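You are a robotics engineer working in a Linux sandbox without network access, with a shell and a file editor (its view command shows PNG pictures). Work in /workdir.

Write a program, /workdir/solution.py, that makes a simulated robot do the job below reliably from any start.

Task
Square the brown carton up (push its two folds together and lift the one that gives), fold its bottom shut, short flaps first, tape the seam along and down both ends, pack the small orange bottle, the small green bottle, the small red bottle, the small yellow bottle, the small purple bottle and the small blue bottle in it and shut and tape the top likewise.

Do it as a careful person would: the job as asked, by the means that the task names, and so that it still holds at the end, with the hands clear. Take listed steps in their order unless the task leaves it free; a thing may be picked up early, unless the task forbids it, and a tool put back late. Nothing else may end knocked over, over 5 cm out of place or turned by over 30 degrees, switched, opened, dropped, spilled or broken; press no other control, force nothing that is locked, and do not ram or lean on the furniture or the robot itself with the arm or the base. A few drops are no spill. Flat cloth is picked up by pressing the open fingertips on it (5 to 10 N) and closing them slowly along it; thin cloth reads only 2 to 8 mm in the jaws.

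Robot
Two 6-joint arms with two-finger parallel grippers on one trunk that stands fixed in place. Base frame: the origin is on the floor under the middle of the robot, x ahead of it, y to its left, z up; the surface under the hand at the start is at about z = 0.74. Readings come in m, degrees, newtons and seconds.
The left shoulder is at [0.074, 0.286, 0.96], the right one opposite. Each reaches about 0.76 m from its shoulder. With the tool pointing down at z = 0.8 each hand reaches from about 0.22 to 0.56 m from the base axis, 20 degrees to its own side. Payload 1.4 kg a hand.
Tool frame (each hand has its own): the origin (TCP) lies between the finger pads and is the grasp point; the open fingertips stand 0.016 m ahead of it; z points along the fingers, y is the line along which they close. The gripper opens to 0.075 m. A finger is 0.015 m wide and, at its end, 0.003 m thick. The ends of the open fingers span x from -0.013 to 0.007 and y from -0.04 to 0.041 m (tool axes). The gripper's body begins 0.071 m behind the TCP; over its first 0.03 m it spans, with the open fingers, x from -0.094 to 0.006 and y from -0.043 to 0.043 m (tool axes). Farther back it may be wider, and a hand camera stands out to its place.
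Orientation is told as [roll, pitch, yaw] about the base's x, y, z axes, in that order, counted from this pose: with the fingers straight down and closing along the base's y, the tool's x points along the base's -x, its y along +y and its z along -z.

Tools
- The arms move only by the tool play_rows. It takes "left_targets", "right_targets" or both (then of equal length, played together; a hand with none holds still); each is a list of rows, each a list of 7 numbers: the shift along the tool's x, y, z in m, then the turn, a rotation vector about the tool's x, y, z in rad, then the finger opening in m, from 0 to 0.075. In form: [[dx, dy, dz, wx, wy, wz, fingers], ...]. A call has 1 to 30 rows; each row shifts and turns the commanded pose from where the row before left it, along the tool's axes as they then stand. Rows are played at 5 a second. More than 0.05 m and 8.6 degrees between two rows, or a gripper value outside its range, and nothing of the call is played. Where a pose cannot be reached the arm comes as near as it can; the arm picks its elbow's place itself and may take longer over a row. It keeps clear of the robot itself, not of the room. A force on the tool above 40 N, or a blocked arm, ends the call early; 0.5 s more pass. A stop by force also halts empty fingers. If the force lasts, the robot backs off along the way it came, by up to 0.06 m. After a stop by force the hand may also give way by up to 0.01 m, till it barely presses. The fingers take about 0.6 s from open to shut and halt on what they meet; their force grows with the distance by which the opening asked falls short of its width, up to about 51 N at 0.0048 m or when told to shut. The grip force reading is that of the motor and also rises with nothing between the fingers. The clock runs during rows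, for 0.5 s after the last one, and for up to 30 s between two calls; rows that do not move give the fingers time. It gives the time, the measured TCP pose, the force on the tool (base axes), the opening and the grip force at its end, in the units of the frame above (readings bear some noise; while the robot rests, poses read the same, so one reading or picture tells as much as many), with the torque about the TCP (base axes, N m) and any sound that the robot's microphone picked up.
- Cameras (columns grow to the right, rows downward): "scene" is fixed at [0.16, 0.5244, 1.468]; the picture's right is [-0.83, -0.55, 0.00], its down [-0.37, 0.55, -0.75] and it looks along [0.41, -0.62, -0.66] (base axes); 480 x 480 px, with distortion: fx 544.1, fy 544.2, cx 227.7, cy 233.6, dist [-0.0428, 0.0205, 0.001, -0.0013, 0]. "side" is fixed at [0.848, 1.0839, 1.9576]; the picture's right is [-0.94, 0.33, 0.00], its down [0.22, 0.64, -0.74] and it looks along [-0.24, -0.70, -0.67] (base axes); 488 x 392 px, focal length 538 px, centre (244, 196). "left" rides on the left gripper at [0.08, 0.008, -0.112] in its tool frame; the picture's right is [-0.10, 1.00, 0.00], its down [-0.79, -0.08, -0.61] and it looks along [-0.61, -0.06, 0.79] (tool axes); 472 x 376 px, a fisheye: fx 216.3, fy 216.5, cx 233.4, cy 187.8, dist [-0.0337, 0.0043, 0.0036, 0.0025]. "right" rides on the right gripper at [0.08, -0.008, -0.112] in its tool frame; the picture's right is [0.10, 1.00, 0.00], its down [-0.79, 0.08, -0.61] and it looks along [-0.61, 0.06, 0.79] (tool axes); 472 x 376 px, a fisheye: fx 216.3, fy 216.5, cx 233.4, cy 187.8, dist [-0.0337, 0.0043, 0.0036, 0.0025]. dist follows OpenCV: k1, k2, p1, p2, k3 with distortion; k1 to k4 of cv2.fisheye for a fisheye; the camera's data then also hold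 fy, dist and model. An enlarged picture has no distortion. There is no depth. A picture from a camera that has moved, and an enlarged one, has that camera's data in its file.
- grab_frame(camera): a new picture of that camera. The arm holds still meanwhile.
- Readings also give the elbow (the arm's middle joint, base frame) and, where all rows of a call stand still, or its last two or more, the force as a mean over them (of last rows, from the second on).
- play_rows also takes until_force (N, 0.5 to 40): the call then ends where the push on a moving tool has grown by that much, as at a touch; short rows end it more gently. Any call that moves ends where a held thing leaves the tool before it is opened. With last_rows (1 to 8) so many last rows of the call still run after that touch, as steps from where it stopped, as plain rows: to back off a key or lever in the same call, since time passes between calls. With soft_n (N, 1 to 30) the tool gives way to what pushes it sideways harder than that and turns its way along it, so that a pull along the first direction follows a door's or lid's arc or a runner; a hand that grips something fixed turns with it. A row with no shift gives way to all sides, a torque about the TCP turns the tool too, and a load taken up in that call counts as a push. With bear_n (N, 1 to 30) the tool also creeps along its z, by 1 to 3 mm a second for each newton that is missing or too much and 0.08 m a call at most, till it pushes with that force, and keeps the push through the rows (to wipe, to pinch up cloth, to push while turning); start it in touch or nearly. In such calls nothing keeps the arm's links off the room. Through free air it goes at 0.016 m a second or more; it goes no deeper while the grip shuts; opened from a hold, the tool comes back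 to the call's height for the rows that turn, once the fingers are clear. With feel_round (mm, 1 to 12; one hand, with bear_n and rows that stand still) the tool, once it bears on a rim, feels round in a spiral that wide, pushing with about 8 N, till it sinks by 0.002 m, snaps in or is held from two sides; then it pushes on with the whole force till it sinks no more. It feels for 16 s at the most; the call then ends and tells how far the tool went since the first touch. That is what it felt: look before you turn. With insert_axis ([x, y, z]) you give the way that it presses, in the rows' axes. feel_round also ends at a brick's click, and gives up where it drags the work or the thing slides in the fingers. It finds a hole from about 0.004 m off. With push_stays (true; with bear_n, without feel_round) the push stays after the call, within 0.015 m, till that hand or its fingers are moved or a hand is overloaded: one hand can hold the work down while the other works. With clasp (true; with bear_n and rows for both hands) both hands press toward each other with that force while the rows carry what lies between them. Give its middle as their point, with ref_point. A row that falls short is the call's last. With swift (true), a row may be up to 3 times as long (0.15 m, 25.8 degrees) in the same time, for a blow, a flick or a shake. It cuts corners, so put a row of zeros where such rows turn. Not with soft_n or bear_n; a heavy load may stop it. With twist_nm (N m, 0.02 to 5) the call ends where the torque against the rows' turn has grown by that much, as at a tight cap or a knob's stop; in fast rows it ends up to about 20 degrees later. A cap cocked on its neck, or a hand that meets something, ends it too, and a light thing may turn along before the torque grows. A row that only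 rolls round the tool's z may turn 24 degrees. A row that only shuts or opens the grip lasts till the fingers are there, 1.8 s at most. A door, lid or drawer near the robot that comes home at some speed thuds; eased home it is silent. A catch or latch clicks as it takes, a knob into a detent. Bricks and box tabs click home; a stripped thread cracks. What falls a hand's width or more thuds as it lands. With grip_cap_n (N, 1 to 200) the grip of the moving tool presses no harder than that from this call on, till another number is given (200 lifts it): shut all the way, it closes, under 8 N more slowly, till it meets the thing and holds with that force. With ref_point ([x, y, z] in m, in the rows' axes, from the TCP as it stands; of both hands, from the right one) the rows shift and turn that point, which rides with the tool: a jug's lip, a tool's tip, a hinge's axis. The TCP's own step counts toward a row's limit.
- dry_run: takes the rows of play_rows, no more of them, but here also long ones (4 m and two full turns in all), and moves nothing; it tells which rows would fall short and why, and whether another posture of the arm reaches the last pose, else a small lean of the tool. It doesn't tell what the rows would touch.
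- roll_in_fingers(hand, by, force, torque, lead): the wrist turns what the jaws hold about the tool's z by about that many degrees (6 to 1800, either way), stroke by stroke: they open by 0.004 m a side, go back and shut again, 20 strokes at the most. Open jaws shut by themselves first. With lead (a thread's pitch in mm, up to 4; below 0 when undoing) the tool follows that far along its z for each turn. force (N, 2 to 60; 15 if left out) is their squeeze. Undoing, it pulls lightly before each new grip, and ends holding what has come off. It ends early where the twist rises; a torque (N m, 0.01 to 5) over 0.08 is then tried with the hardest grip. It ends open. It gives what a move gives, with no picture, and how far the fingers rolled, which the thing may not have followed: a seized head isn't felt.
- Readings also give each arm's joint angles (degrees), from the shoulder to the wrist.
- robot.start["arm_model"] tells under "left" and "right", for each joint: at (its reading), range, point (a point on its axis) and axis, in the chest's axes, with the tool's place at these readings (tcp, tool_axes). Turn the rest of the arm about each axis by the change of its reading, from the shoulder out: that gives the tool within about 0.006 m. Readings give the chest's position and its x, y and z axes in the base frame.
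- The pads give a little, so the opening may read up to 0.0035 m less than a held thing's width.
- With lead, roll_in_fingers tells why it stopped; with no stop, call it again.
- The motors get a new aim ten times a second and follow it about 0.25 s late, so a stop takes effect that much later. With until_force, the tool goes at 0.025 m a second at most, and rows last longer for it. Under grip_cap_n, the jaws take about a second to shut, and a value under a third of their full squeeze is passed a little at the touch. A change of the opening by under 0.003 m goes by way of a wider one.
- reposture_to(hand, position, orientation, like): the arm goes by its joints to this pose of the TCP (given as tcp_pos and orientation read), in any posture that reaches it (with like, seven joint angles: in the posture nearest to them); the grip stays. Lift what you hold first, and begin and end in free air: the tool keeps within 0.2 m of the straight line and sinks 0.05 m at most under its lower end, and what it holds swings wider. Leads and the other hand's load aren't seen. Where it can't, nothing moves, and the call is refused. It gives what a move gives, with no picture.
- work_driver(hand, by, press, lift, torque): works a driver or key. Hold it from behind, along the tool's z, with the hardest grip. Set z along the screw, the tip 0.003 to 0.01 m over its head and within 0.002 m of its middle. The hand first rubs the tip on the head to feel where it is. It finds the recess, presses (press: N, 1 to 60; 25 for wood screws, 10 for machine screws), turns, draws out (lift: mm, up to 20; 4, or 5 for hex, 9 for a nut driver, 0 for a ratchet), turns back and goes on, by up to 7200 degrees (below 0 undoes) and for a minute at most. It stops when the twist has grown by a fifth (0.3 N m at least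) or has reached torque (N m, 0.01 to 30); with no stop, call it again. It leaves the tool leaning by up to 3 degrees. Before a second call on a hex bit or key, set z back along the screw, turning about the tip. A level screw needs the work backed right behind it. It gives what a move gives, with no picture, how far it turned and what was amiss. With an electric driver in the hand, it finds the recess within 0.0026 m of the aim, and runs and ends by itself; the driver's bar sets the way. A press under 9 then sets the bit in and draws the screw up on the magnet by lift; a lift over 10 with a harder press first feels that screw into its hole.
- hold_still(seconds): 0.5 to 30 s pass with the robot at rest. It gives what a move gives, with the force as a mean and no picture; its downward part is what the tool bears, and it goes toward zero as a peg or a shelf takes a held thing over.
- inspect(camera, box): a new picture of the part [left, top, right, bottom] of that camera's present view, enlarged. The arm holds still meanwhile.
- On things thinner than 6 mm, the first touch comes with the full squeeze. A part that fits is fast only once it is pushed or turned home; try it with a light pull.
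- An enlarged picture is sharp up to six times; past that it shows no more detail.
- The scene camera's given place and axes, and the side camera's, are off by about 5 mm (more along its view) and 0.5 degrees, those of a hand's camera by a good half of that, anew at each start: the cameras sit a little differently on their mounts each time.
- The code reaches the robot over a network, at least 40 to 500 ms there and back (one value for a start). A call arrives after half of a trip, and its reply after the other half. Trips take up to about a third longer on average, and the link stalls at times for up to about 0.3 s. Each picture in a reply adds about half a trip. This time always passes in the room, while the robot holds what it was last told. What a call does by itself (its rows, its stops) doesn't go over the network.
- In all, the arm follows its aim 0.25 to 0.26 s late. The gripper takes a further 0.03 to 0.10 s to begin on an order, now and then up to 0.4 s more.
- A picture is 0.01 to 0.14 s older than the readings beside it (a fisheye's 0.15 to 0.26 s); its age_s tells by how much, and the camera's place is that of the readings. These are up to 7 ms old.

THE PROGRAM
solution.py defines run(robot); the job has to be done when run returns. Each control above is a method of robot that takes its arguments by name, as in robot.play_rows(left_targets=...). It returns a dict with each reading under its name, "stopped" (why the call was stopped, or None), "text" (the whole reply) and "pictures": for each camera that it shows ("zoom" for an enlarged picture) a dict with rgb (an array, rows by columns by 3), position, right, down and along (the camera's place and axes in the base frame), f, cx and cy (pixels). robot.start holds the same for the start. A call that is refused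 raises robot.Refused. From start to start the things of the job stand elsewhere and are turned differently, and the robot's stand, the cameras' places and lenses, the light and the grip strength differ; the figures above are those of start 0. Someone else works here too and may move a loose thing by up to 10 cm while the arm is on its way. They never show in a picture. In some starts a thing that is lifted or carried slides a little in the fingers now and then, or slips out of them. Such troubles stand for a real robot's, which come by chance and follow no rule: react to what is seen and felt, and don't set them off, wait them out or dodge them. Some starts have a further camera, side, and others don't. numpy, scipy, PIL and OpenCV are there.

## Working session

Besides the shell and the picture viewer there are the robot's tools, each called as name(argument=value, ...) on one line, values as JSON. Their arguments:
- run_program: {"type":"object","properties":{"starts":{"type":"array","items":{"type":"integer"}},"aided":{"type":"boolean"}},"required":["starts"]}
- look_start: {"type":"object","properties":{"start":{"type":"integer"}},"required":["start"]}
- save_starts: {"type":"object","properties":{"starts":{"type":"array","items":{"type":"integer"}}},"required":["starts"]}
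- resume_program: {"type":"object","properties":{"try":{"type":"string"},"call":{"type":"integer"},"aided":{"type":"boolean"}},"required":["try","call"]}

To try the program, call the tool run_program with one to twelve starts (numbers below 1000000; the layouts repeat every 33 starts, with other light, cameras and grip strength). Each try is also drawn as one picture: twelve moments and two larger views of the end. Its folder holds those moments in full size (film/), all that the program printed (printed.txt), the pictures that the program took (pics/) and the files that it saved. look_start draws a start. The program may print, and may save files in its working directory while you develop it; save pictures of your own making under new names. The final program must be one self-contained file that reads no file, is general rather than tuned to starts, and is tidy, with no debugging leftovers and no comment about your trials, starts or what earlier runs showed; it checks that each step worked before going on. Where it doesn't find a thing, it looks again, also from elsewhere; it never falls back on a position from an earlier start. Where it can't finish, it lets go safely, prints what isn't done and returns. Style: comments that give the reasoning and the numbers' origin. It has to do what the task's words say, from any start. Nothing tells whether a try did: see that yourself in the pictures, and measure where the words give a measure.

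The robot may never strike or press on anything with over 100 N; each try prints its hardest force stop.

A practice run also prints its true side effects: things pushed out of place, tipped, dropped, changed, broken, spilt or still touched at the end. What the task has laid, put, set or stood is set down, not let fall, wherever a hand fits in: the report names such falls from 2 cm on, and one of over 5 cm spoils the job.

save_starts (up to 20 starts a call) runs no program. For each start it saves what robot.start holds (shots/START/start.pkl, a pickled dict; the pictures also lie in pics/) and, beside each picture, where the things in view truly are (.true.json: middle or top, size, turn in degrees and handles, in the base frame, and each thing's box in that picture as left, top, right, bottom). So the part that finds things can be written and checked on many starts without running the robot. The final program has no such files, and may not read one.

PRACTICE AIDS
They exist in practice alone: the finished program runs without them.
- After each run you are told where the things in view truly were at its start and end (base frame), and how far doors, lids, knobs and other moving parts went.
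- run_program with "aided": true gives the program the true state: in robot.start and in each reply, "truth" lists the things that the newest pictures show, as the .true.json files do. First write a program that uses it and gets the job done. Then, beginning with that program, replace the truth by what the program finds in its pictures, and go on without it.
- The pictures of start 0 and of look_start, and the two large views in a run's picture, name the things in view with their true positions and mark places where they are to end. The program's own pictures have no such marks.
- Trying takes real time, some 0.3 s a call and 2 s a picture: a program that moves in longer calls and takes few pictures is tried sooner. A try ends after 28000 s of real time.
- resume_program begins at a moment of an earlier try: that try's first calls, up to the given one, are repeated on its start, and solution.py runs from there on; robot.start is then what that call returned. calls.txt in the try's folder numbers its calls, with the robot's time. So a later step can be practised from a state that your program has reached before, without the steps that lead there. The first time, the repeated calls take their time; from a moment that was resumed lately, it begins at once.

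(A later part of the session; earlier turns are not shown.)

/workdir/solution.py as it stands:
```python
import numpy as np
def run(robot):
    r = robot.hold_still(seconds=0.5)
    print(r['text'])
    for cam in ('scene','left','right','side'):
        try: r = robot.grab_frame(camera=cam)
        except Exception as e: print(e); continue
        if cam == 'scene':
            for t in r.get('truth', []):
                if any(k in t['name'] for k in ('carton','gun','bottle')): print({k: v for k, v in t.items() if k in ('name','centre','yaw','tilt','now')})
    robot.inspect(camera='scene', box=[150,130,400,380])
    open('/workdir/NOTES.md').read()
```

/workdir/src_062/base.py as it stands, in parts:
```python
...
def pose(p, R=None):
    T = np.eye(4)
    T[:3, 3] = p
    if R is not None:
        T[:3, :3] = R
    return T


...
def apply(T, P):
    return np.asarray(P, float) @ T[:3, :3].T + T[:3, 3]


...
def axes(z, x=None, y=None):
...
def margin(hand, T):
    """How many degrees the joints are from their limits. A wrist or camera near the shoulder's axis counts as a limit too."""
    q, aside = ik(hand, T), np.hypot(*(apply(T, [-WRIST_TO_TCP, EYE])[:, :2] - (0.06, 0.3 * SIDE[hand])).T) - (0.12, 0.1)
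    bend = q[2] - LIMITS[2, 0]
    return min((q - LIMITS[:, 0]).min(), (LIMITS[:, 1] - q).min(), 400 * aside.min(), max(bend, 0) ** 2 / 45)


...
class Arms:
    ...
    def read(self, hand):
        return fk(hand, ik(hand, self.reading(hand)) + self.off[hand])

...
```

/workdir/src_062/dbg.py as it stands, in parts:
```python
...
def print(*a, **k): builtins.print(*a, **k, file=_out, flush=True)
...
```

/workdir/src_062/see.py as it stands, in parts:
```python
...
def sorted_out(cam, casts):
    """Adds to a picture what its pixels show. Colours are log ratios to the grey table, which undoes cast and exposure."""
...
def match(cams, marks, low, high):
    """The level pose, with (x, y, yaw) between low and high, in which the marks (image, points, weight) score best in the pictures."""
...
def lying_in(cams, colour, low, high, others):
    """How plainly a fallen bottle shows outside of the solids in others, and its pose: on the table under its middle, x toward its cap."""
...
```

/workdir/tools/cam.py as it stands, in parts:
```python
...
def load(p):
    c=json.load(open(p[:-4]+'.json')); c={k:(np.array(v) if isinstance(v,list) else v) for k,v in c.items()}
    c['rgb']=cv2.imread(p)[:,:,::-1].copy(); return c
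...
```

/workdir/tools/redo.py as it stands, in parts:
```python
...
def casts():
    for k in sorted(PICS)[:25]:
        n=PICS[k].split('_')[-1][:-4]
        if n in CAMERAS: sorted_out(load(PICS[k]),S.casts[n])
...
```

resume_program(try="062_start2013", call=765, aided=true)

```text
start 2013: the program ran to its end; ended at 1193 s after 6 calls; force stops 0; side effects: tape gun is still touched; picture: runs/063_start2013/film.png
truly, at the start (base frame, m): brown carton middle [0.419, 0.122, 0.742], turned -71.0 degrees; small orange bottle middle [0.522, -0.324, 0.793], turned -30.0 degrees; brown carton inside top [0.365, 0.103, 0.798], turned -71.0 degrees; small green bottle middle [0.388, -0.162, 0.793], turned 78.0 degrees; small red bottle middle [0.478, -0.145, 0.793], turned 131.0 degrees; small yellow bottle middle [0.643, -0.293, 0.793], turned 147.0 degrees; small purple bottle middle [0.565, -0.209, 0.793], turned 109.0 degrees; small blue bottle middle [0.374, -0.272, 0.793], turned -164.0 degrees; brown carton left bottom flap middle [0.328, 0.117, 0.748], turned to 0.0 degrees (shut 90.0, open 0.0); brown carton front bottom flap middle [0.333, 0.092, 0.742], turned to 0.0 degrees (shut 90.0, open 0.0); brown carton back bottom flap middle [0.369, -0.012, 0.749], turned to 0.0 degrees (shut 90.0, open 0.0); brown carton left wall middle [0.41, 0.146, 0.748], turned to 2.0 degrees (shut 90.0, open 0.0); brown carton back wall middle [0.455, 0.018, 0.749], turned to 178.0 degrees (shut 90.0, open 0.0); brown carton left top flap middle [0.492, 0.174, 0.748], turned to 0.0 degrees (shut 90.0, open 0.0); brown carton front top flap middle [0.504, 0.152, 0.742], turned to 0.0 degrees (shut 90.0, open 0.0); brown carton back top flap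 middle [0.54, 0.048, 0.749], turned to 0.0 degrees (shut 90.0, open 0.0)
truly, at the end (base frame, m): brown carton middle [0.411, 0.073, 0.804], turned 20.0 degrees; blue tape gun middle [0.331, -0.007, 0.934], turned 160.0 degrees; brown carton left top flap middle [0.382, 0.004, 0.863], turned to 89.6 degrees (shut 90.0, open 0.0); brown carton back top flap middle [0.446, -0.005, 0.867], turned to 89.9 degrees (shut 90.0, open 0.0); brown carton front top flap middle [0.421, 0.047, 0.867], turned to 89.8 degrees (shut 90.0, open 0.0); brown carton back wall middle [0.456, -0.032, 0.804], turned to 93.2 degrees (shut 90.0, open 0.0); brown carton left wall middle [0.357, -0.007, 0.804], turned to 86.8 degrees (shut 90.0, open 0.0); brown carton right top flap middle [0.484, 0.038, 0.863], turned to 89.6 degrees (shut 90.0, open 0.0); brown carton right wall middle [0.51, 0.049, 0.804], turned to 86.8 degrees (shut 90.0, open 0.0); leaflet middle [0.827, -0.041, 0.873], turned -82.0 degrees
truly, parts that move: brown carton left bottom flap turns from 90 (shut) to 0 (open) degrees: 0 at the start, 0 to 97.8 on the way, 89.6 at the end; brown carton front bottom flap turns from 90 (shut) to 0 (open) degrees: 0 at the start, -4 to 90.4 on the way, 90 at the end; brown carton back bottom flap turns from 90 (shut) to 0 (open) degrees: 0 at the start, -118.1 to 90.4 on the way, 90 at the end; brown carton left wall turns from 90 (shut) to 0 (open) degrees: 2 at the start, 2 to 135 on the way, 86.8 at the end; brown carton back wall turns from 90 (shut) to 0 (open) degrees: 178 at the start, 45 to 178 on the way, 93.2 at the end; brown carton left top flap turns from 90 (shut) to 0 (open) degrees: 0 at the start, -2.8 to 97.9 on the way, 89.6 at the end; brown carton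 front top flap turns from 90 (shut) to 0 (open) degrees: 0 at the start, -3.4 to 90.4 on the way, 89.8 at the end; brown carton back top flap turns from 90 (shut) to 0 (open) degrees: 0 at the start, -0.9 to 90.4 on the way, 89.9 at the end
time_s: 1192.5
left_tcp_pos: [0.3723, -0.0108, 0.9688]
left_orientation: [-54.4, -63.1, -19.5]
left_ft_force: [-4.5, -0.2, -4.0]
left_mean force: [-3.77, 0.34, -4.2]
left_moment: [-0.08, 0.01, 0.03]
left_grip_width: 0.0219
left_grip_force: 51.4
left_joint angles: [28.7, 8.4, 0.0, 129.4, -25.4, 44.0, 6.0]
left_elbow: [0.111, 0.2719, 1.2211]
right_tcp_pos: [0.4157, -0.1226, 0.9046]
right_orientation: [4.8, -24.2, 86.2]
right_ft_force: [2.8, 0.5, 0.7]
right_mean force: [1.66, 0.72, -0.27]
right_moment: [0.02, -0.01, 0.0]
right_grip_width: 0.0
right_grip_force: 39.1
right_joint angles: [22.0, 27.2, 0.0, 87.4, 59.0, 66.2, -63.9]
right_elbow: [0.1911, -0.247, 1.195]
chest position: [-0.0001, 0.0001, 0.9601]
chest axes: [[1.0, 0.0, 0.0], [0.0, 1.0, 0.0], [0.0, 0.0, 1.0]]
{'name': 'brown carton', 'centre': [0.411, 0.073, 0.804], 'yaw': 20.0, 'tilt': 90}
{'name': 'small orange bottle', 'centre': [0.468, 0.068, 0.801], 'yaw': 77.0, 'tilt': 0}
{'name': 'brown carton inside', 'yaw': 20.0}
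{'name': 'small green bottle', 'centre': [0.487, 0.03, 0.801], 'yaw': 167.0, 'tilt': 0}
{'name': 'small red bottle', 'centre': [0.373, 0.03, 0.801], 'yaw': -133.0, 'tilt': 0}
{'name': 'small yellow bottle', 'centre': [0.393, -0.02, 0.801], 'yaw': -90.0, 'tilt': 0}
{'name': 'small purple bottle', 'centre': [0.419, 0.047, 0.797], 'yaw': -160.0, 'tilt': 0}
{'name': 'small blue bottle', 'centre': [0.443, 0.008, 0.797], 'yaw': -57.0, 'tilt': 0}
{'name': 'blue tape gun', 'centre': [0.331, -0.007, 0.934], 'yaw': 160.0, 'tilt': 75}
{'name': 'brown carton left top flap', 'centre': [0.382, 0.004, 0.863], 'now': 89.6}
{'name': 'brown carton back top flap', 'centre': [0.446, -0.005, 0.867], 'now': 89.9}
{'name': 'brown carton front top flap', 'centre': [0.421, 0.047, 0.867], 'now': 89.9}
{'name': 'brown carton back wall', 'centre': [0.456, -0.032, 0.804], 'now': 93.2}
{'name': 'brown carton left wall', 'centre': [0.357, -0.007, 0.804], 'now': 86.8}
{'name': 'brown carton right top flap', 'centre': [0.484, 0.038, 0.863], 'now': 89.6}
{'name': 'brown carton back bottom flap', 'centre': [0.446, -0.005, 0.742], 'now': 90.0}
```

```bash
cd /workdir; cp final_062.py solution.py; cat > tools/mo <<'E'
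#!/usr/bin/env python3
# mo file... : montage into v/a.png
import sys
from PIL import Image
fs=sys.argv[1:]; c=3 if len(fs)!=4 else 2; w=520 if c==3 else 640
ims=[Image.open(f).convert('RGB') for f in fs]; ims=[i.resize((w,int(w*i.height/i.width))) for i in ims]; h=max(i.height for i in ims)
M=Image.new('RGB',(w*min(c,len(fs)),h*((len(fs)+c-1)//c)))
for i,im in enumerate(ims): M.paste(im,(w*(i%c),h*(i//c)))
M.save('/workdir/v/a.png')
E
chmod +x tools/mo; ls runs/063_start2013/pics | grep png | tail -6; tools/mo $(ls runs/063_start2013/pics/*.png | tail -4)
```

```text
825_scene.png
826_left.png
827_right.png
828_side.png
829_zoom.png
```

View /workdir/v/a.png

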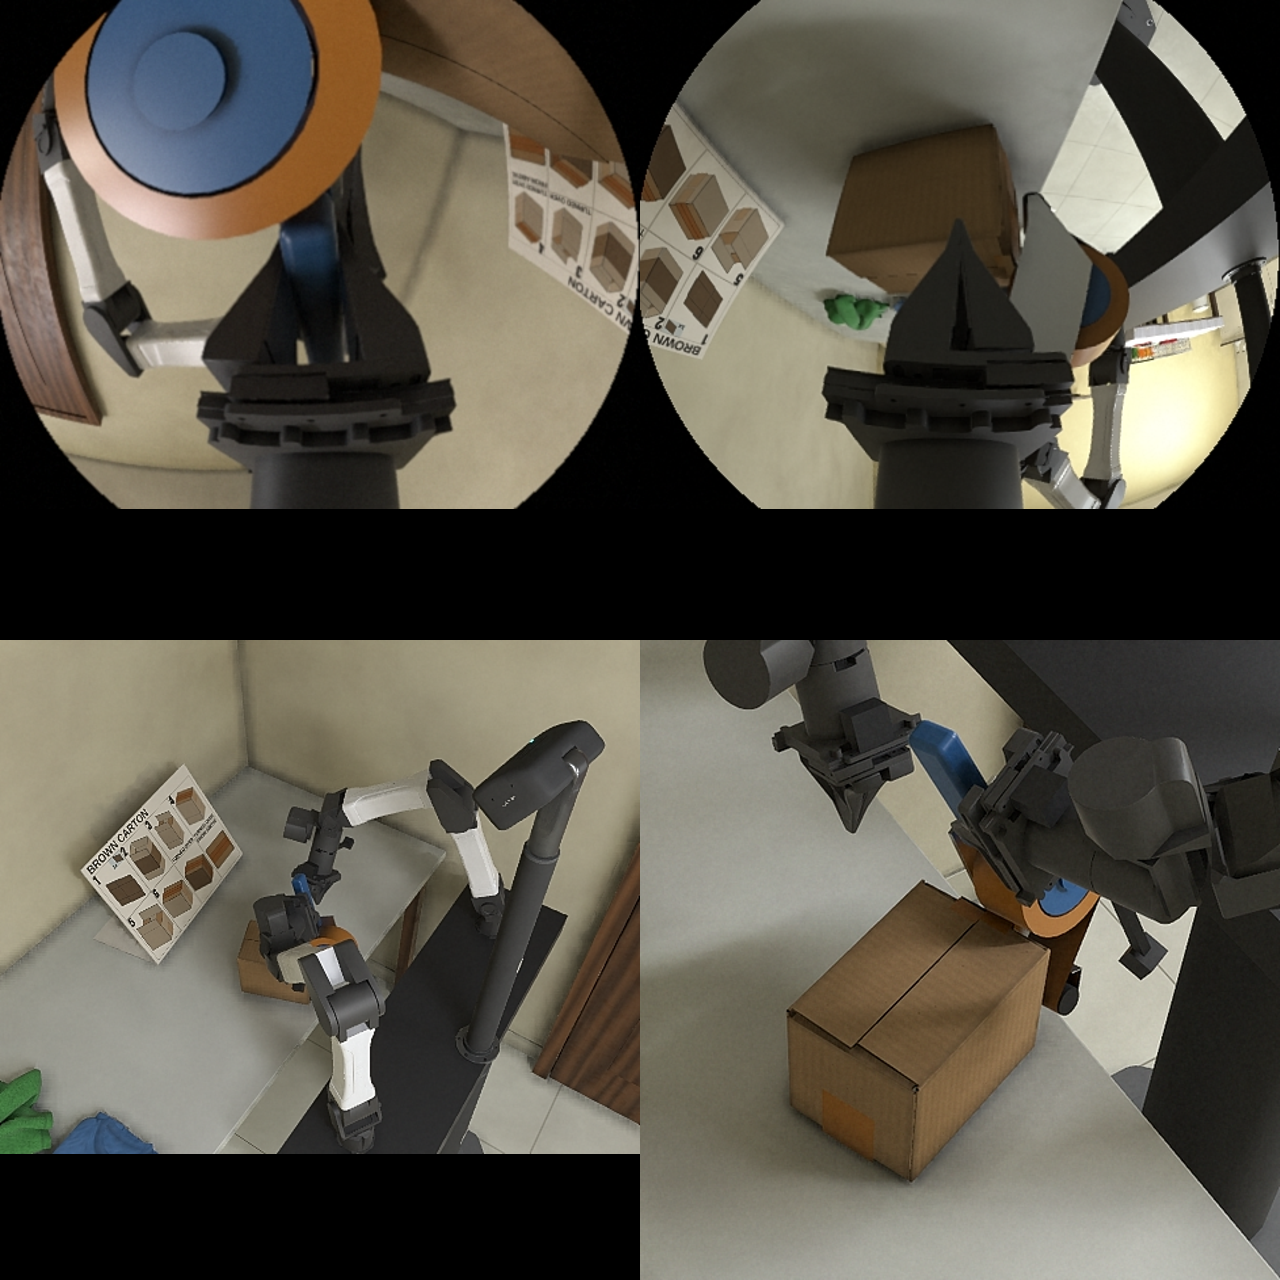

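```bash
cd /workdir; python3 - <<'E'
import glob,re
for f in sorted(glob.glob('runs/05[89]_start*/out.txt')+glob.glob('runs/060_start*/out.txt')):
    L=open(f).read().split('\n'); cur=None
    for l in L:
        if l.startswith('   slid'): cur=[]
        m=re.match(r'roll \[(.*?)\]',l)
        if m and cur is not None:
            cur.append([int(float(x)) for x in m.group(1).split()])
            if len(cur)==8: print(f.split('/')[1], ' '.join('(%d %d)'%(c[0],c[2]) for c in cur[2:]))
E
```

```text
058_start11 (-94 -5) (-69 25) (-60 21) (-61 16) (-46 15) (-7 15)
058_start11 (-95 -5) (-69 29) (-62 18) (-65 13) (-43 15) (-6 16)
058_start13 (-95 -6) (-70 26) (-61 20) (-64 16) (-45 15) (-3 15)
058_start13 (-95 -6) (-70 31) (-63 20) (-65 16) (-46 15) (0 16)
058_start14 (-95 -6) (-71 27) (-63 21) (-65 16) (-45 14) (-3 15)
058_start14 (-95 -6) (-70 29) (-64 18) (-67 14) (-45 15) (-3 16)
058_start18 (-95 -7) (-71 25) (-63 19) (-63 14) (-47 15) (-4 14)
058_start18 (-95 -8) (-74 29) (-67 17) (-66 12) (-47 15) (-5 16)
058_start24 (-95 -5) (-70 29) (-61 19) (-64 15) (-43 15) (-5 15)
058_start24 (-95 -7) (-71 28) (-63 19) (-65 15) (-47 15) (-2 16)
058_start25 (-95 -6) (-67 33) (-61 21) (-64 14) (-42 15) (-6 15)
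058_start25 (-54 26) (-65 28) (-59 19) (-62 14) (-45 15) (-4 16)
058_start25 (-54 27) (-65 30) (-57 25) (-60 21) (-46 15) (-5 15)
058_start25 (-53 29) (-66 29) (-56 24) (-60 20) (-47 15) (-3 15)
058_start25 (-51 32) (-64 28) (-53 24) (-57 21) (-45 15) (-3 15)
058_start27 (-95 -7) (-72 28) (-64 20) (-65 15) (-47 15) (-5 15)
058_start27 (-95 -5) (-69 30) (-61 20) (-65 16) (-45 15) (-1 16)
058_start30 (-95 -4) (-69 29) (-61 25) (-63 20) (-45 15) (-5 14)
058_start30 (-95 -7) (-70 34) (-65 20) (-68 14) (-44 15) (-5 15)
058_start31 (-94 -9) (-71 30) (-65 18) (-67 10) (-43 14) (-4 15)
058_start31 (-95 -7) (-67 35) (-61 19) (-67 11) (-43 15) (-2 16)
058_start4 (-95 -6) (-71 27) (-63 18) (-62 15) (-46 15) (-5 15)
058_start4 (-95 -4) (-78 24) (-70 16) (-68 12) (-47 15) (-8 18)
058_start6 (-94 -7) (-71 27) (-63 19) (-66 14) (-46 15) (-5 14)
058_start6 (-95 -8) (-76 28) (-66 24) (-67 20) (-49 15) (-10 14)
059_start14 (-94 -8) (-73 28) (-65 20) (-68 14) (-44 15) (-4 15)
059_start14 (-95 -4) (-71 30) (-62 22) (-65 17) (-46 15) (-7 16)
059_start15 (-94 -7) (-71 26) (-62 21) (-61 17) (-48 15) (-7 15)
059_start15 (-95 -6) (-71 26) (-62 24) (-63 19) (-45 15) (-9 16)
059_start15 (-95 -6) (-71 27) (-65 15) (-65 11) (-45 15) (-6 17)
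059_start15 (-95 -7) (-69 26) (-62 16) (-64 12) (-44 15) (-4 16)
059_start15 (-95 -7) (-72 27) (-65 19) (-65 16) (-46 15) (-8 17)
059_start16 (-95 -8) (-69 26) (-60 25) (-60 21) (-45 15) (-8 15)
059_start16 (-95 -11) (-83 23) (-74 22) (-70 17) (-49 15) (-11 16)
059_start19 (-94 -7) (-70 29) (-62 21) (-65 16) (-44 15) (-5 15)
059_start19 (-95 -4) (-73 29) (-65 20) (-69 16) (-46 15) (-6 15)
059_start21 (-94 -8) (-69 28) (-62 21) (-60 17) (-46 15) (-5 15)
059_start25 (-92 -5) (-68 32) (-61 25) (-63 20) (-45 15) (-7 15)
059_start25 (-95 -10) (-65 36) (-62 22) (-63 15) (-44 15) (-4 15)
059_start25 (-94 -6) (-67 38) (-60 29) (-60 24) (-45 18) (-8 16)
059_start8 (-95 -4) (-68 23) (-59 19) (-59 17) (-46 15) (-4 13)
059_start8 (-94 -4) (-72 27) (-64 20) (-64 16) (-47 15) (-4 16)
060_start15 (-94 -6) (-69 26) (-61 18) (-62 15) (-44 15) (-5 16)
060_start15 (-94 -7) (-70 28) (-64 16) (-63 12) (-45 15) (-5 16)
060_start20 (-92 -7) (-72 25) (-63 18) (-62 15) (-46 15) (-8 14)
060_start20 (-95 -8) (-89 19) (-80 16) (-79 12) (-51 15) (-10 17)
060_start21 (-94 -5) (-68 28) (-59 21) (-58 17) (-45 15) (-5 15)
060_start21 (-95 -6) (-68 27) (-61 20) (-60 16) (-45 15) (-5 16)
060_start23 (-93 -8) (-71 27) (-62 21) (-64 16) (-46 15) (-4 15)
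060_start23 (-95 -6) (-72 28) (-65 21) (-66 17) (-45 15) (-7 16)
060_start28 (-95 -5) (-71 24) (-63 17) (-61 14) (-45 15) (-8 15)
060_start28 (-95 -2) (-70 28) (-60 16) (-61 13) (-46 16) (-7 18)
060_start29 (-95 -6) (-70 24) (-59 21) (-58 17) (-48 15) (-6 15)
060_start29 (-95 -5) (-71 28) (-60 24) (-59 20) (-47 16) (-5 16)
060_start32 (-92 -8) (-65 26) (-57 22) (-57 17) (-45 15) (-5 15)
060_start32 (-93 -6) (-68 28) (-59 22) (-60 18) (-46 15) (-5 16)
060_start7 (-92 -15) (-74 29) (-62 21) (-61 12) (-40 15) (-4 15)
060_start7 (-95 -13) (-62 38) (-59 24) (-61 12) (-44 15) (-4 16)
060_start7 (-95 -8) (-64 36) (-62 20) (-64 10) (-44 14) (-1 16)
```

```bash
cd /workdir; cat runs/062_start2020/printed.txt; cat runs/062_start2014/printed.txt; ls runs/062_start2020/pics | grep png | head -40 | tr '\n' ' '; echo; sed -n '/^def bottles_in/,/^def gun_in/p' src/see.py; grep -n "^HUES" -A3 src/*.py; sed -n '/def picture/,/def find/p' src/see.py; cat tools/redo.py
```

```text
Trouble: the blue bottle is not to be seen.
Trouble: the blue bottle is not to be seen.
Trouble: the blue bottle is not to be seen.
Trouble: the blue bottle is not to be seen.
Not done: find the things; square the carton up; shut and tape the bottom; turn the carton over; pack the bottles; shut and tape the top.
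Trouble: the held thing left the tool.
Trouble: the held thing left the tool.
Trouble: a fallen bottle does not come up.
Trouble: a fallen bottle does not come up.
Not done: pack the bottles; shut and tape the top.
000_left.png 000_right.png 000_scene.png 000_side.png 001_scene.png 002_left.png 007_left.png 008_right.png 012_right.png 013_scene.png 015_right.png 017_scene.png 018_scene.png 019_right.png 022_scene.png 023_left.png 024_right.png 025_left.png 026_right.png 027_scene.png 029_right.png 030_scene.png 032_right.png 033_scene.png 035_right.png 036_scene.png 038_right.png 039_scene.png 048_scene.png 052_scene.png 053_left.png 054_right.png 055_left.png 056_right.png 057_scene.png 059_right.png 060_scene.png 062_right.png 063_scene.png 065_right.png 
def bottles_in(cam):
    """The upright bottles in a picture, as (cap's middle, its seeming size over the true one, share of each hue)."""
    dark = cv2.morphologyEx(np.uint8((cam["light"] < -1.0) & (cam["colour"] < 0.35)), cv2.MORPH_OPEN, np.ones((3, 3)))
    count, _, sizes, middles = cv2.connectedComponentsWithStats(cv2.morphologyEx(dark, cv2.MORPH_CLOSE, np.ones((3, 3))))
    shades, found = [tinted(cam, hue, spread, 0.3) + 0.5 * tinted(cam, hue, 2 * spread, 0.3) for hue, spread in HUES.values()], []
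    for area, middle in zip(sizes[1:, 4], middles[1:] + 0.5):
        p = on_level(cam, middle, CAP_LEVEL) if area > 30 else None
        if p is None:
            continue
        outline = project(cam, p + np.vstack([ring(CAP_ROUND, s * CAP_TALL / 2, 24) for s in (-1, 1)]))
        # Blur takes about a pixel off a cap. The lower the camera, the more its size has to tell its distance.
        size, eye = (np.sqrt(area) + 1.2) / np.sqrt(cv2.contourArea(cv2.convexHull(np.float32(outline)))), cam["position"]
        nearer = size ** ramp(eye[2] - p[2], 0.3, 0.03)
        p, size, outline = eye + (p - eye) / nearer, size / nearer, middle + (outline - middle) * size
        # A white label may hide most of the colour.
        below = project(cam, p + grid((-0.012, 0, 0.012), (-0.012, 0, 0.012), np.linspace(-0.09, -0.025, 9)))[None]
        shares = np.array([sample(shade, below).mean() for shade in shades])
        inside, around = (np.median(sample(cam["light"], (middle + k * (outline - middle))[None])) for k in (0.5, 1.5))
        if 0.85 < size < 1.2 and abs(p[2] - CAP_LEVEL) < 0.025 and shares.max() > 0.06 and around > inside + 0.45:
            found.append((p, size, shares))
    return found


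def lying_in(cams, colour, low, high, others):
    """How plainly a fallen bottle shows outside of the solids in others, and its pose: on the table under its middle, x toward its cap."""
    def parts(cam):
        shown = np.ones_like(cam["light"])
        for solids in others:
            cv2.fillConvexPoly(shown, cv2.convexHull(np.int32(project(cam, edge_points(solids)).clip(-9999, 9999))), 0)
        label = 0.8 * ramp(cam["light"], 0.15, 0.3) * ramp(cam["colour"], 0.25, 0.15)
        return dict(cam, cap=shown * ramp(cam["light"], -0.7, -1.1) * ramp(cam["colour"], 0.45, 0.3), body=shown * (tinted(cam, *HUES[colour], 0.42) + label))

    along = np.linspace(-0.048, 0.008, 8)
    marks = [("cap", grid((0.041, 0.046, 0.051), (-0.012, 0, 0.012), 0), 0.45), ("cap", ring(0.032) + 0.046 * X, -0.7),
             ("body", grid(along, (-0.016, 0, 0.016), 0), 0.55), ("body", np.vstack([grid(along, (-0.028, 0.028), 0), grid(-0.075, (-0.01, 0.01), 0)]), -0.6)]
    M, score = match([parts(cam) for cam in cams], [(image, P + (TABLE + ROUND) * Z, weight) for image, P, weight in marks], low, high)
    print("   lying", colour, M[:2, 3].round(3), round(yaw_of(M)), round(score, 2), TRUTH.get("small %s bottle" % colour, {}).get("centre"))  # DBG
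    return score, shifted(M, TABLE * Z)


# The tape gun as it lies on its side, seen from its middle: x runs from the handle to the roller, z up.
GUN_HEIGHT, ROLL, ROLLER = 0.029, vec(0.037, 0.009, 0), vec(0.142, -0.051, 0)


def gun_in(cam):
src/see.py:107:HUES = {"orange": (67, 10), "green": (125, 12), "red": (2, 12), "yellow": (92, 5), "purple": (-72, 14), "blue": (-130, 19)}
src/see.py-108-
src/see.py-109-
src/see.py-110-def bottles_in(cam):
    def picture(self, name):
        """A new picture, in which what the arms hide is marked as not clear."""
        cam = sorted_out(self.arms.robot.grab_frame(camera=name)["pictures"][name], self.casts[name])
        if name in HANDS:
            T, errors = self.arms.reading(name), self.mounts[name]
            # Something dark behind a finger spoils that measure, so it is the median over all the places that the hand has looked from.
            if self.arms.width(name) > OPEN - 0.0006:
                errors[tuple(np.round(T[:3, 3] / 0.03))] = mount_error(cam, T)
            cam["position"] = cam["position"] + T[:3, :3] @ np.median(list(errors.values()) or [NONE], axis=0)
        for hand in set(HANDS) - {name}:
            for p, r in zip(*body(hand, self.arms.read(hand))):
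                depth = (p - cam["position"]) @ cam["along"]
                if r > 0.035 and depth > 0.08:
                    cv2.circle(cam["clear"], project(cam, p).clip(-9999, 9999).astype(int), int(0.036 * cam["f"] / np.linalg.norm(p - cam["position"])), 0, -1)
        return cam

    def view(self, name):
        return self.corrected(name, self.picture(name))

    def seat(self):
        low = min(T[2, 3] - np.abs(T[2, :3]) @ half for T, half in self.solids())
        self.rim = shifted(self.rim, (TABLE - low) * Z)

    def find(self, cam):
"""offline: restore(run,start,n) sets A,S to the state at call n; pics(...) feeds saved pictures"""
exec(open('/workdir/tools/off.py').read()); MOCK=False
import glob
from an import log
from cam import load
class Fake:
    def __init__(s): s.n=0; s.q={}
    def grab_frame(s,camera): return {'pictures':{camera:load(s.q[camera])}}
def restore(run,start,n):
    global L,D,PICS
    D='/workdir/runs/%03d_start%d'%(run,start); L=log(D)
    P=[p for p in sorted(glob.glob(D+'/pics/*.png'),key=lambda p:int(os.path.basename(p).split('_')[0])) if '/000_' not in p]
    G=[l for l in L if l['name'] in ('grab_frame','inspect')]; P=P[len(P)-len(G):]
    PICS={l['n']:p for l,p in zip(G,P)}
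    l=[l for l in L if l['n']==n][0]; vars(A).update(l['arms']); vars(S).update(l['sight']); TRUTH.clear(); TRUTH.update(l['truth'])
    A.last=[k for k in L if k['n']<=n and 'left_tcp_pos' in k['reply']][-1]['reply']; A.robot=Fake(); A.robot.n=n
def pics(*ns):
    A.robot.q={PICS[n].split('_')[-1][:-4]:PICS[n] for n in ns}; return list(A.robot.q)
def casts():
    for k in sorted(PICS)[:25]:
        n=PICS[k].split('_')[-1][:-4]
        if n in CAMERAS: sorted_out(load(PICS[k]),S.casts[n])
def mont(ns,cols=3,w=470): os.system('python3 /workdir/tools/mont.py /workdir/v/a.png %d %d '%(cols,w)+' '.join(PICS[n] if not isinstance(n,str) else n for n in ns))
```

```bash
cd /workdir; d=runs/062_start2020/pics; tools/mo $d/027_scene.png $d/026_right.png $d/029_right.png $d/032_right.png $d/035_right.png $d/038_right.png; cat tools/off.py
```

```text
"""offline: the program's names with a stand-in robot"""
import os,sys,pickle
sys.path.insert(0,'/workdir/tools')
from mock import Robot
os.chdir('/tmp'); exec(compile(open('/workdir/solution.py').read(),'solution.py','exec'))
MOCK=True
A=Arms(Robot(3)); S=Sight(A); S.edge=.3; S.angles[0]=90
def place(edge,z): S.edge=edge; S.rim=shifted(work_place(S),z*Z)
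def cmd(h,T,f): A.goal[h]=T; A.lead[h]=np.zeros(6); A.twist=0; return A.command(h,T,f)
def search(f,x,step,n=1500,seed=0):
    """maximise min(f(x))"""
    r=np.random.default_rng(seed); x=np.array(x,float); g=lambda v:-np.log(np.exp(-np.array(v).clip(-200,200)/2).sum()); b=g(f(x))
    for i in range(n):
        y=x+r.normal(size=len(x))*step*r.choice([.1,.3,1])*(r.random(len(x))<.4); v=g(f(y))
        if v>b: x,b=y,v
    print(x.round(3),np.round(f(x))); return x
```

View /workdir/v/a.png

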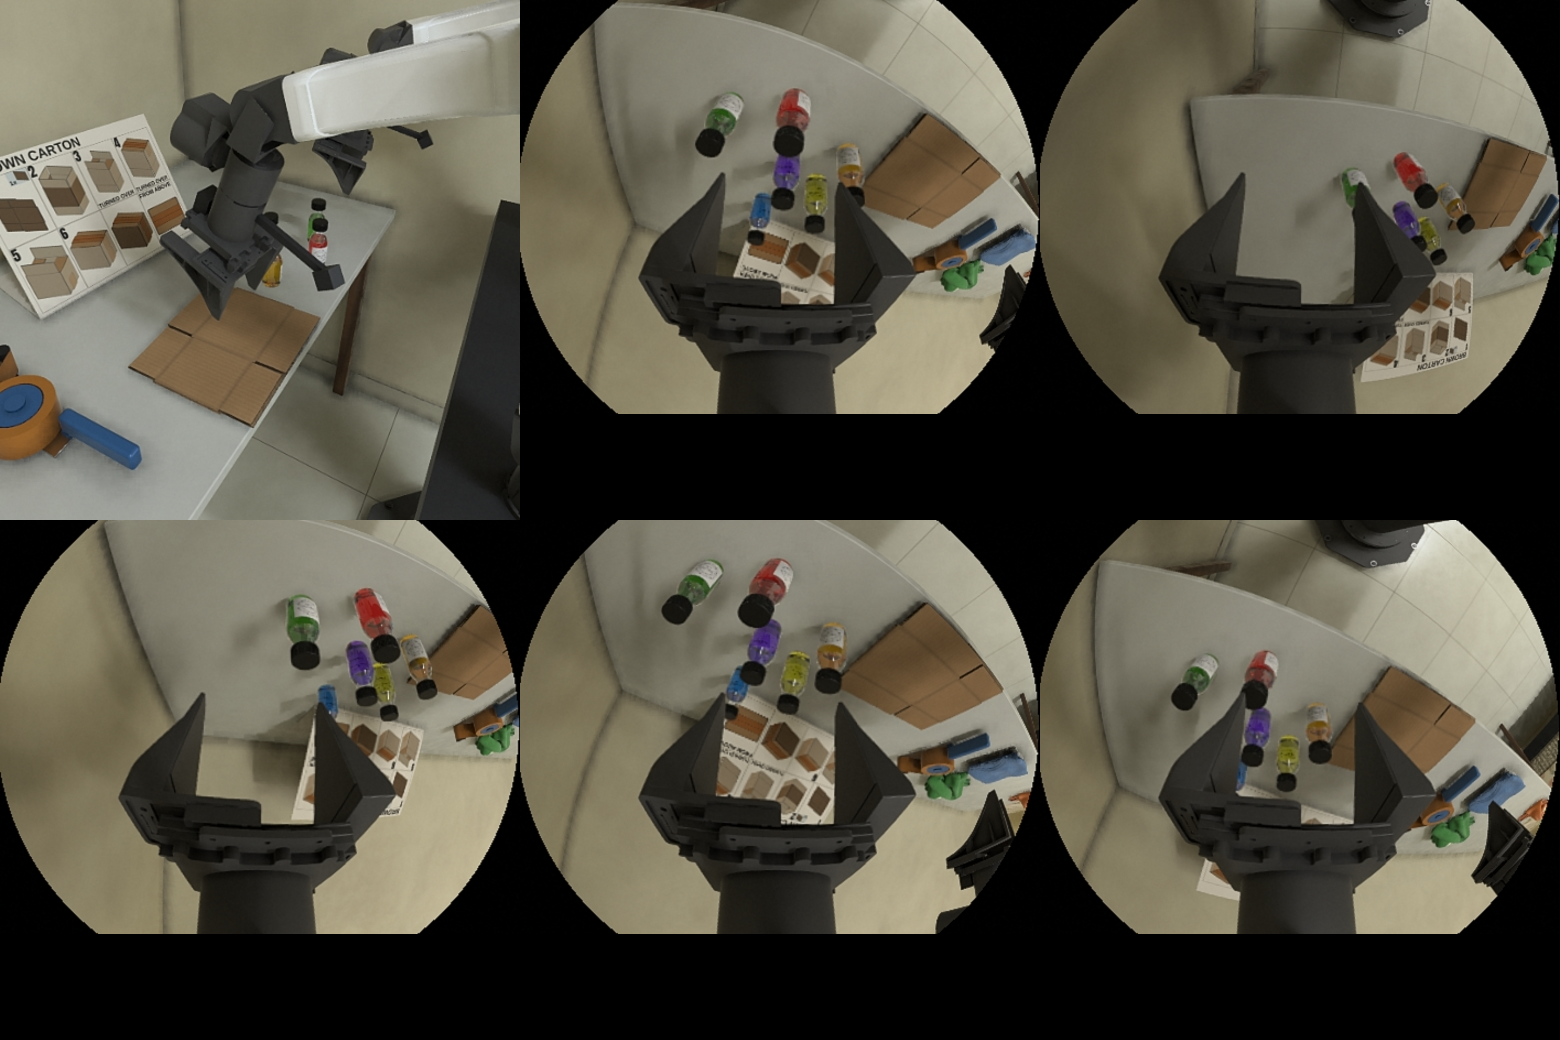

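```bash
cd /workdir; d=runs/062_start2014/pics; ls $d | grep png | sort -n | tail -150 | sed 's/.png//;s/_right/r/;s/_scene/s/;s/_left/l/' | tr '\n' ' '; tools/mo $(ls $d/*.png | sort -V | tail -12 | head -9)
```

```text
744r 745s 747r 748s 750r 751s 753r 754s 756r 762s 765s 766l 767r 768l 769r 770s 772r 773s 775r 776s 778r 779s 781r 782s 784r 785r 786s 788r 789s 791r 792s 794r 795s 797r 798s 800r 801r 802s 804r 805s 807r 808s 810r 811s 813r 814s 816r 817r 818s 820r 821s 823r 824s 826r 827s 829r 830s 832r 833r 834s 836r 837s 839r 840s 842r 843s 845r 846s 848r 849r 850s 852r 853s 855r 856s 858r 859s 861r 862s 864r 865r 866s 868r 869s 871r 872s 874r 875s 877r 878s 880r 881r 882s 884r 885s 887r 888s 890r 891s 893r 894s 896r 897r 898s 900r 901s 903r 904s 906r 907s 909r 910s 912r 913r 914s 916r 917s 919r 920s 922r 923s 925r 926s 928r 929r 930s 932r 933s 935r 936s 938r 939s 941r 942s 944r 945r 946s 948r 949s 951r 952s 954r 955s 957r 958s 960r 966l 967s 969l 982l 
```

View /workdir/v/a.png

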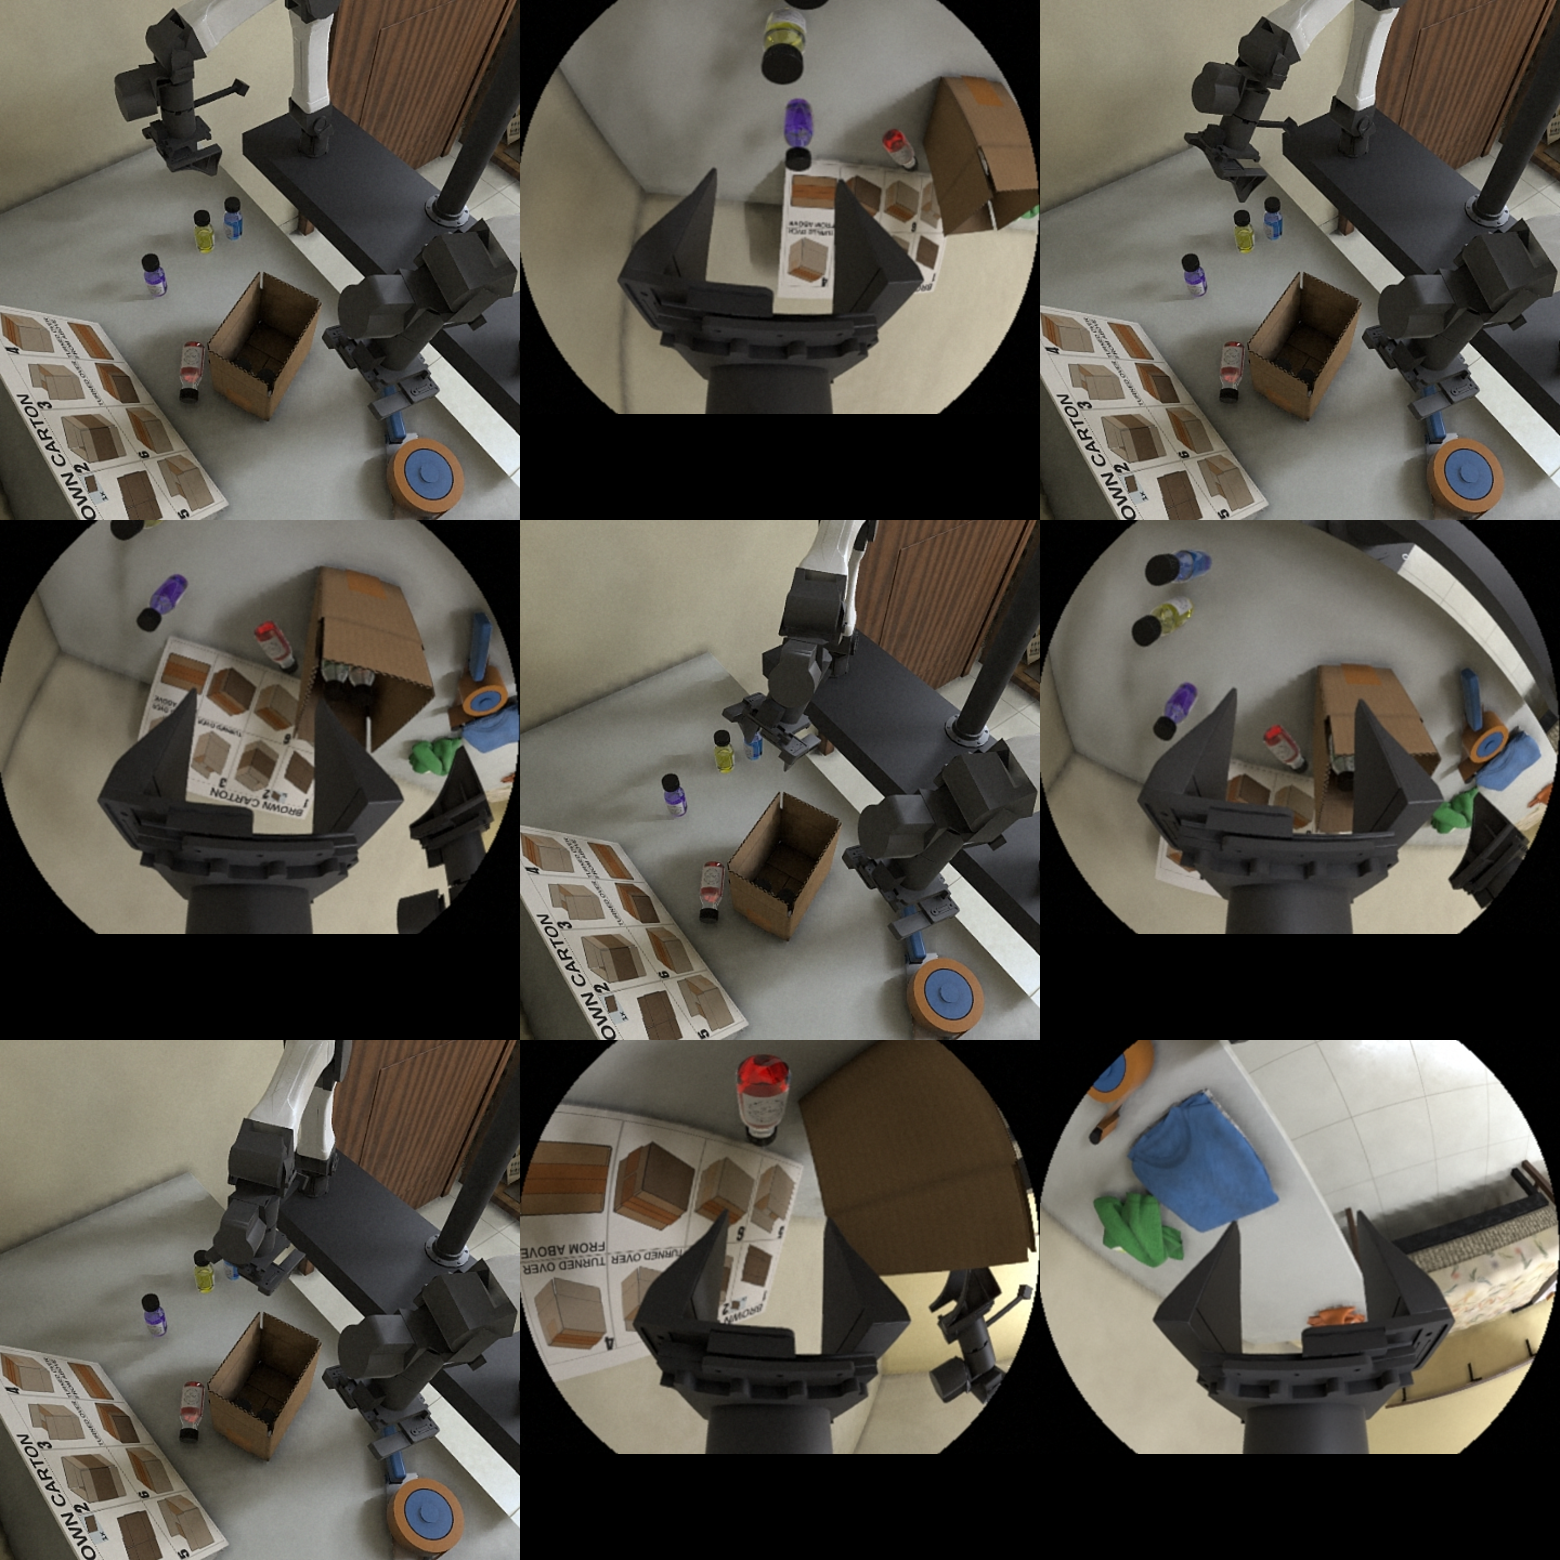

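```bash
cd /workdir/tools; ./dev; sed -n '/^def match/,/^def table_edge/p' ../src/see.py; python3 - <<'E'
exec(open('/workdir/tools/redo.py').read())
d='/workdir/runs/062_start2014/pics/'
def cam(f):
    n=f.split('_')[1]; return sorted_out(load(d+f+'.png'),S.casts[n])
for f in '948_right 949_scene 951_right 952_scene 954_right 955_scene 957_right 958_scene 960_right'.split():
    print(f); lying_in([cam(f)],'red',vec(.50,-.08,-20),vec(.58,0,80),[])
lying_in([cam('960_right'),cam('958_scene')],'red',vec(.50,-.08,-20),vec(.58,0,80),[])
lying_in([cam('960_right')],'red',vec(.50,-.2,-20),vec(.58,-.12,80),[])
lying_in([cam('960_right')],'orange',vec(.56,-.12,-20),vec(.64,-.04,80),[])
lying_in([cam('960_right')],'orange',vec(.50,-.08,-20),vec(.58,0,80),[])
E
```

```text
def match(cams, marks, low, high):
    """The level pose, with (x, y, yaw) between low and high, in which the marks (image, points, weight) score best in the pictures."""
    chance = np.random.default_rng(0)
    tried = chance.uniform(low, high, (12000, 3))
    for spread in (0.015, 0.01, 0.007, 0.004, 0.002, 0.001, 0.0):
        x, y, c, s = tried[:, :1], tried[:, 1:2], cosd(tried[:, 2:]), sind(tried[:, 2:])
        moved = [np.stack([x + c * P[:, 0] - s * P[:, 1], y + s * P[:, 0] + c * P[:, 1], 0 * x + P[:, 2]], -1) for _, P, _ in marks]
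        score = np.mean([sum(weight * sample(cam[image], project(cam, P)).mean(1) for (image, _, weight), P in zip(marks, moved)).clip(0) for cam in cams], axis=0)
        tried = np.repeat(tried[np.argsort(-score)[:150]], 12, axis=0)
        tried += chance.normal(size=tried.shape) * vec(1, 1, 800) * spread * (np.arange(len(tried)) % 12 > 0)[:, None]
    return pose(vec(*tried[0, :2], 0), rot(Z, tried[0, 2])), score.max()


def table_edge(cam):
948_right
   lying red [ 0.554 -0.023] 57 0.39 None
949_scene
   lying red [ 0.551 -0.025] 61 0.49 None
951_right
   lying red [ 0.549 -0.047] 51 0.43 None
952_scene
   lying red [ 0.548 -0.028] 52 0.51 None
954_right
   lying red [0.585 0.013] 33 0.39 None
955_scene
   lying red [ 0.547 -0.028] 56 0.52 None
957_right
   lying red [0.609 0.   ] 87 0.39 None
958_scene
   lying red [ 0.549 -0.027] 58 0.51 None
960_right
   lying red [ 0.54  -0.041] 70 0.43 None
   lying red [ 0.545 -0.036] 59 0.45 None
   lying red [ 0.56  -0.213] 9 0.31 None
   lying orange [0.584 0.006] 57 0.45 None
   lying orange [0.584 0.006] 57 0.45 None
```

```bash
cd /workdir/tools; python3 - <<'E'
exec(open('/workdir/tools/off.py').read())
def hands(M,l,r,off=0.0):
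    wall=(WIDE+CARD+off)*Y
    return (M @ at(wall + off * Z, rot(Y, l) @ rot(X, -54) @ axes(-Z, x=Y), TIP - 0.005 * X), M @ at(off * Z - wall, rot(Y, r - 24) @ rot(X, 48) @ axes(-Z, x=Y), TIP + 0.005 * X))
def m(x,y,yaw,l):
    rim=pose(vec(x,y,TABLE+.128),rot(Z,yaw)); M=pose(apply(rim,-.05*Z),axes(Z,y=-rim[:3,1]))
    return [min(margin(h,hands(M,l,l,off)[i]) for off in (0,.03)) for i,h in enumerate(HANDS)]
for l in (-45,-30,-15,0,15,30): print(l,np.round(m(.415,.02,-155,l)),np.round(m(.47,-.014,-158,l)))
for yaw in (-155,-185,-215,-125,-95):
  print('yaw',yaw)
  for x in (.33,.42,.5,.57):
    s=''
    for y in (-.12,-.04,.04,.12):
        R=np.array([m(x,y,yaw,l) for l in (0,-15,-30,-45,15,30)]); s+=' | %3.0f %3.0f -> %3.0f %3.0f'%(*R[0],*R.max(0))
    print(x,s)
E
```

```text
-45 [11. 25.] [26. 23.]
-30 [17. 28.] [33. 26.]
-15 [24. 32.] [41. 31.]
0 [32. 36.] [50. 36.]
15 [41. 28.] [41. 15.]
30 [32.  6.] [ 32. -28.]
yaw -155
0.33  |  32  34 ->  37  34 |  20  36 ->  29  36 |  14  36 ->  30  36 |  14  20 ->  29  23
0.42  |  48  21 ->  53  29 |  38  36 ->  45  36 |  33  36 ->  39  36 |  34  28 ->  34  28
0.5  |  63 -17 ->  63  21 |  55  11 ->  55  30 |  47  18 ->  47  32 |  40  11 ->  42  32
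0.57  |  59 -187 ->  70  11 |  53 -146 ->  62  18 |  46 -131 ->  54  24 |  40 -145 ->  48  31
yaw -185
0.33  |  44  21 ->  44  36 |  38  10 ->  38  10 |  34  -7 ->  34  -1 |   9 -17 ->  13   0
0.42  |  40  32 ->  51  32 |  36  13 ->  43  17 |  32  -1 ->  32  10 |  11 -10 ->  11   5
0.5  |  38  30 ->  48  30 |  35  15 ->  41  19 |  30   3 ->  30  12 |  13  -6 ->  13  16
0.57  | -35  29 ->  46  29 |  -7  16 ->  40  23 | -12   5 ->  28  20 | -43  -3 ->  13  17
yaw -215
0.33  |  23 -13 ->  23 -13 |   8 -34 ->   8 -27 |  -7 -46 ->  -7 -13 | -21 -53 -> -14 -13
0.42  | -69 -11 ->  14  -5 | -23 -25 ->  -2  -9 | -24 -35 -> -17 -10 | -31 -41 -> -31  -1
0.5  | -270 -10 ->   7   4 | -222 -21 -> -10  -2 | -197 -29 -> -26   2 | -196 -35 -> -41   3
0.57  | -468 -10 -> -52   5 | -419 -19 -> -50   6 | -394 -26 -> -81   8 | -393 -32 -> -132   5
yaw -125
0.33  |  39  -7 ->  46  -3 |  21   1 ->  33  14 |   7   6 ->  17  22 |  -7   2 ->  -7  29
0.42  |  47 -146 ->  52 -107 |  31 -145 ->  37 -78 |  19 -168 ->  21 -27 |  12 -216 ->  18   3
0.5  |  60 -367 ->  63 -321 |  45 -367 ->  47 -293 |  34 -391 ->  37 -250 |  28 -440 ->  37 -211
0.57  |  72 -585 ->  72 -533 |  60 -584 ->  61 -505 |  50 -609 ->  53 -468 |  45 -659 ->  50 -427
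yaw -95
0.33  |  36 -134 ->  44 -127 |  37 -187 ->  37 -169 |  29 -268 ->  33 -231 |  11 -375 ->  26 -313
0.42  |  41 -379 ->  50 -372 |  43 -433 ->  43 -417 |  35 -514 ->  38 -481 |  19 -623 ->  32 -569
0.5  |  46 -627 ->  60 -621 |  50 -681 ->  52 -666 |  44 -763 ->  45 -734 |  31 -873 ->  39 -824
0.57  |  51 -868 ->  67 -863 |  55 -923 ->  65 -908 |  57 -1005 ->  57 -977 |  44 -1115 ->  49 -1069
```

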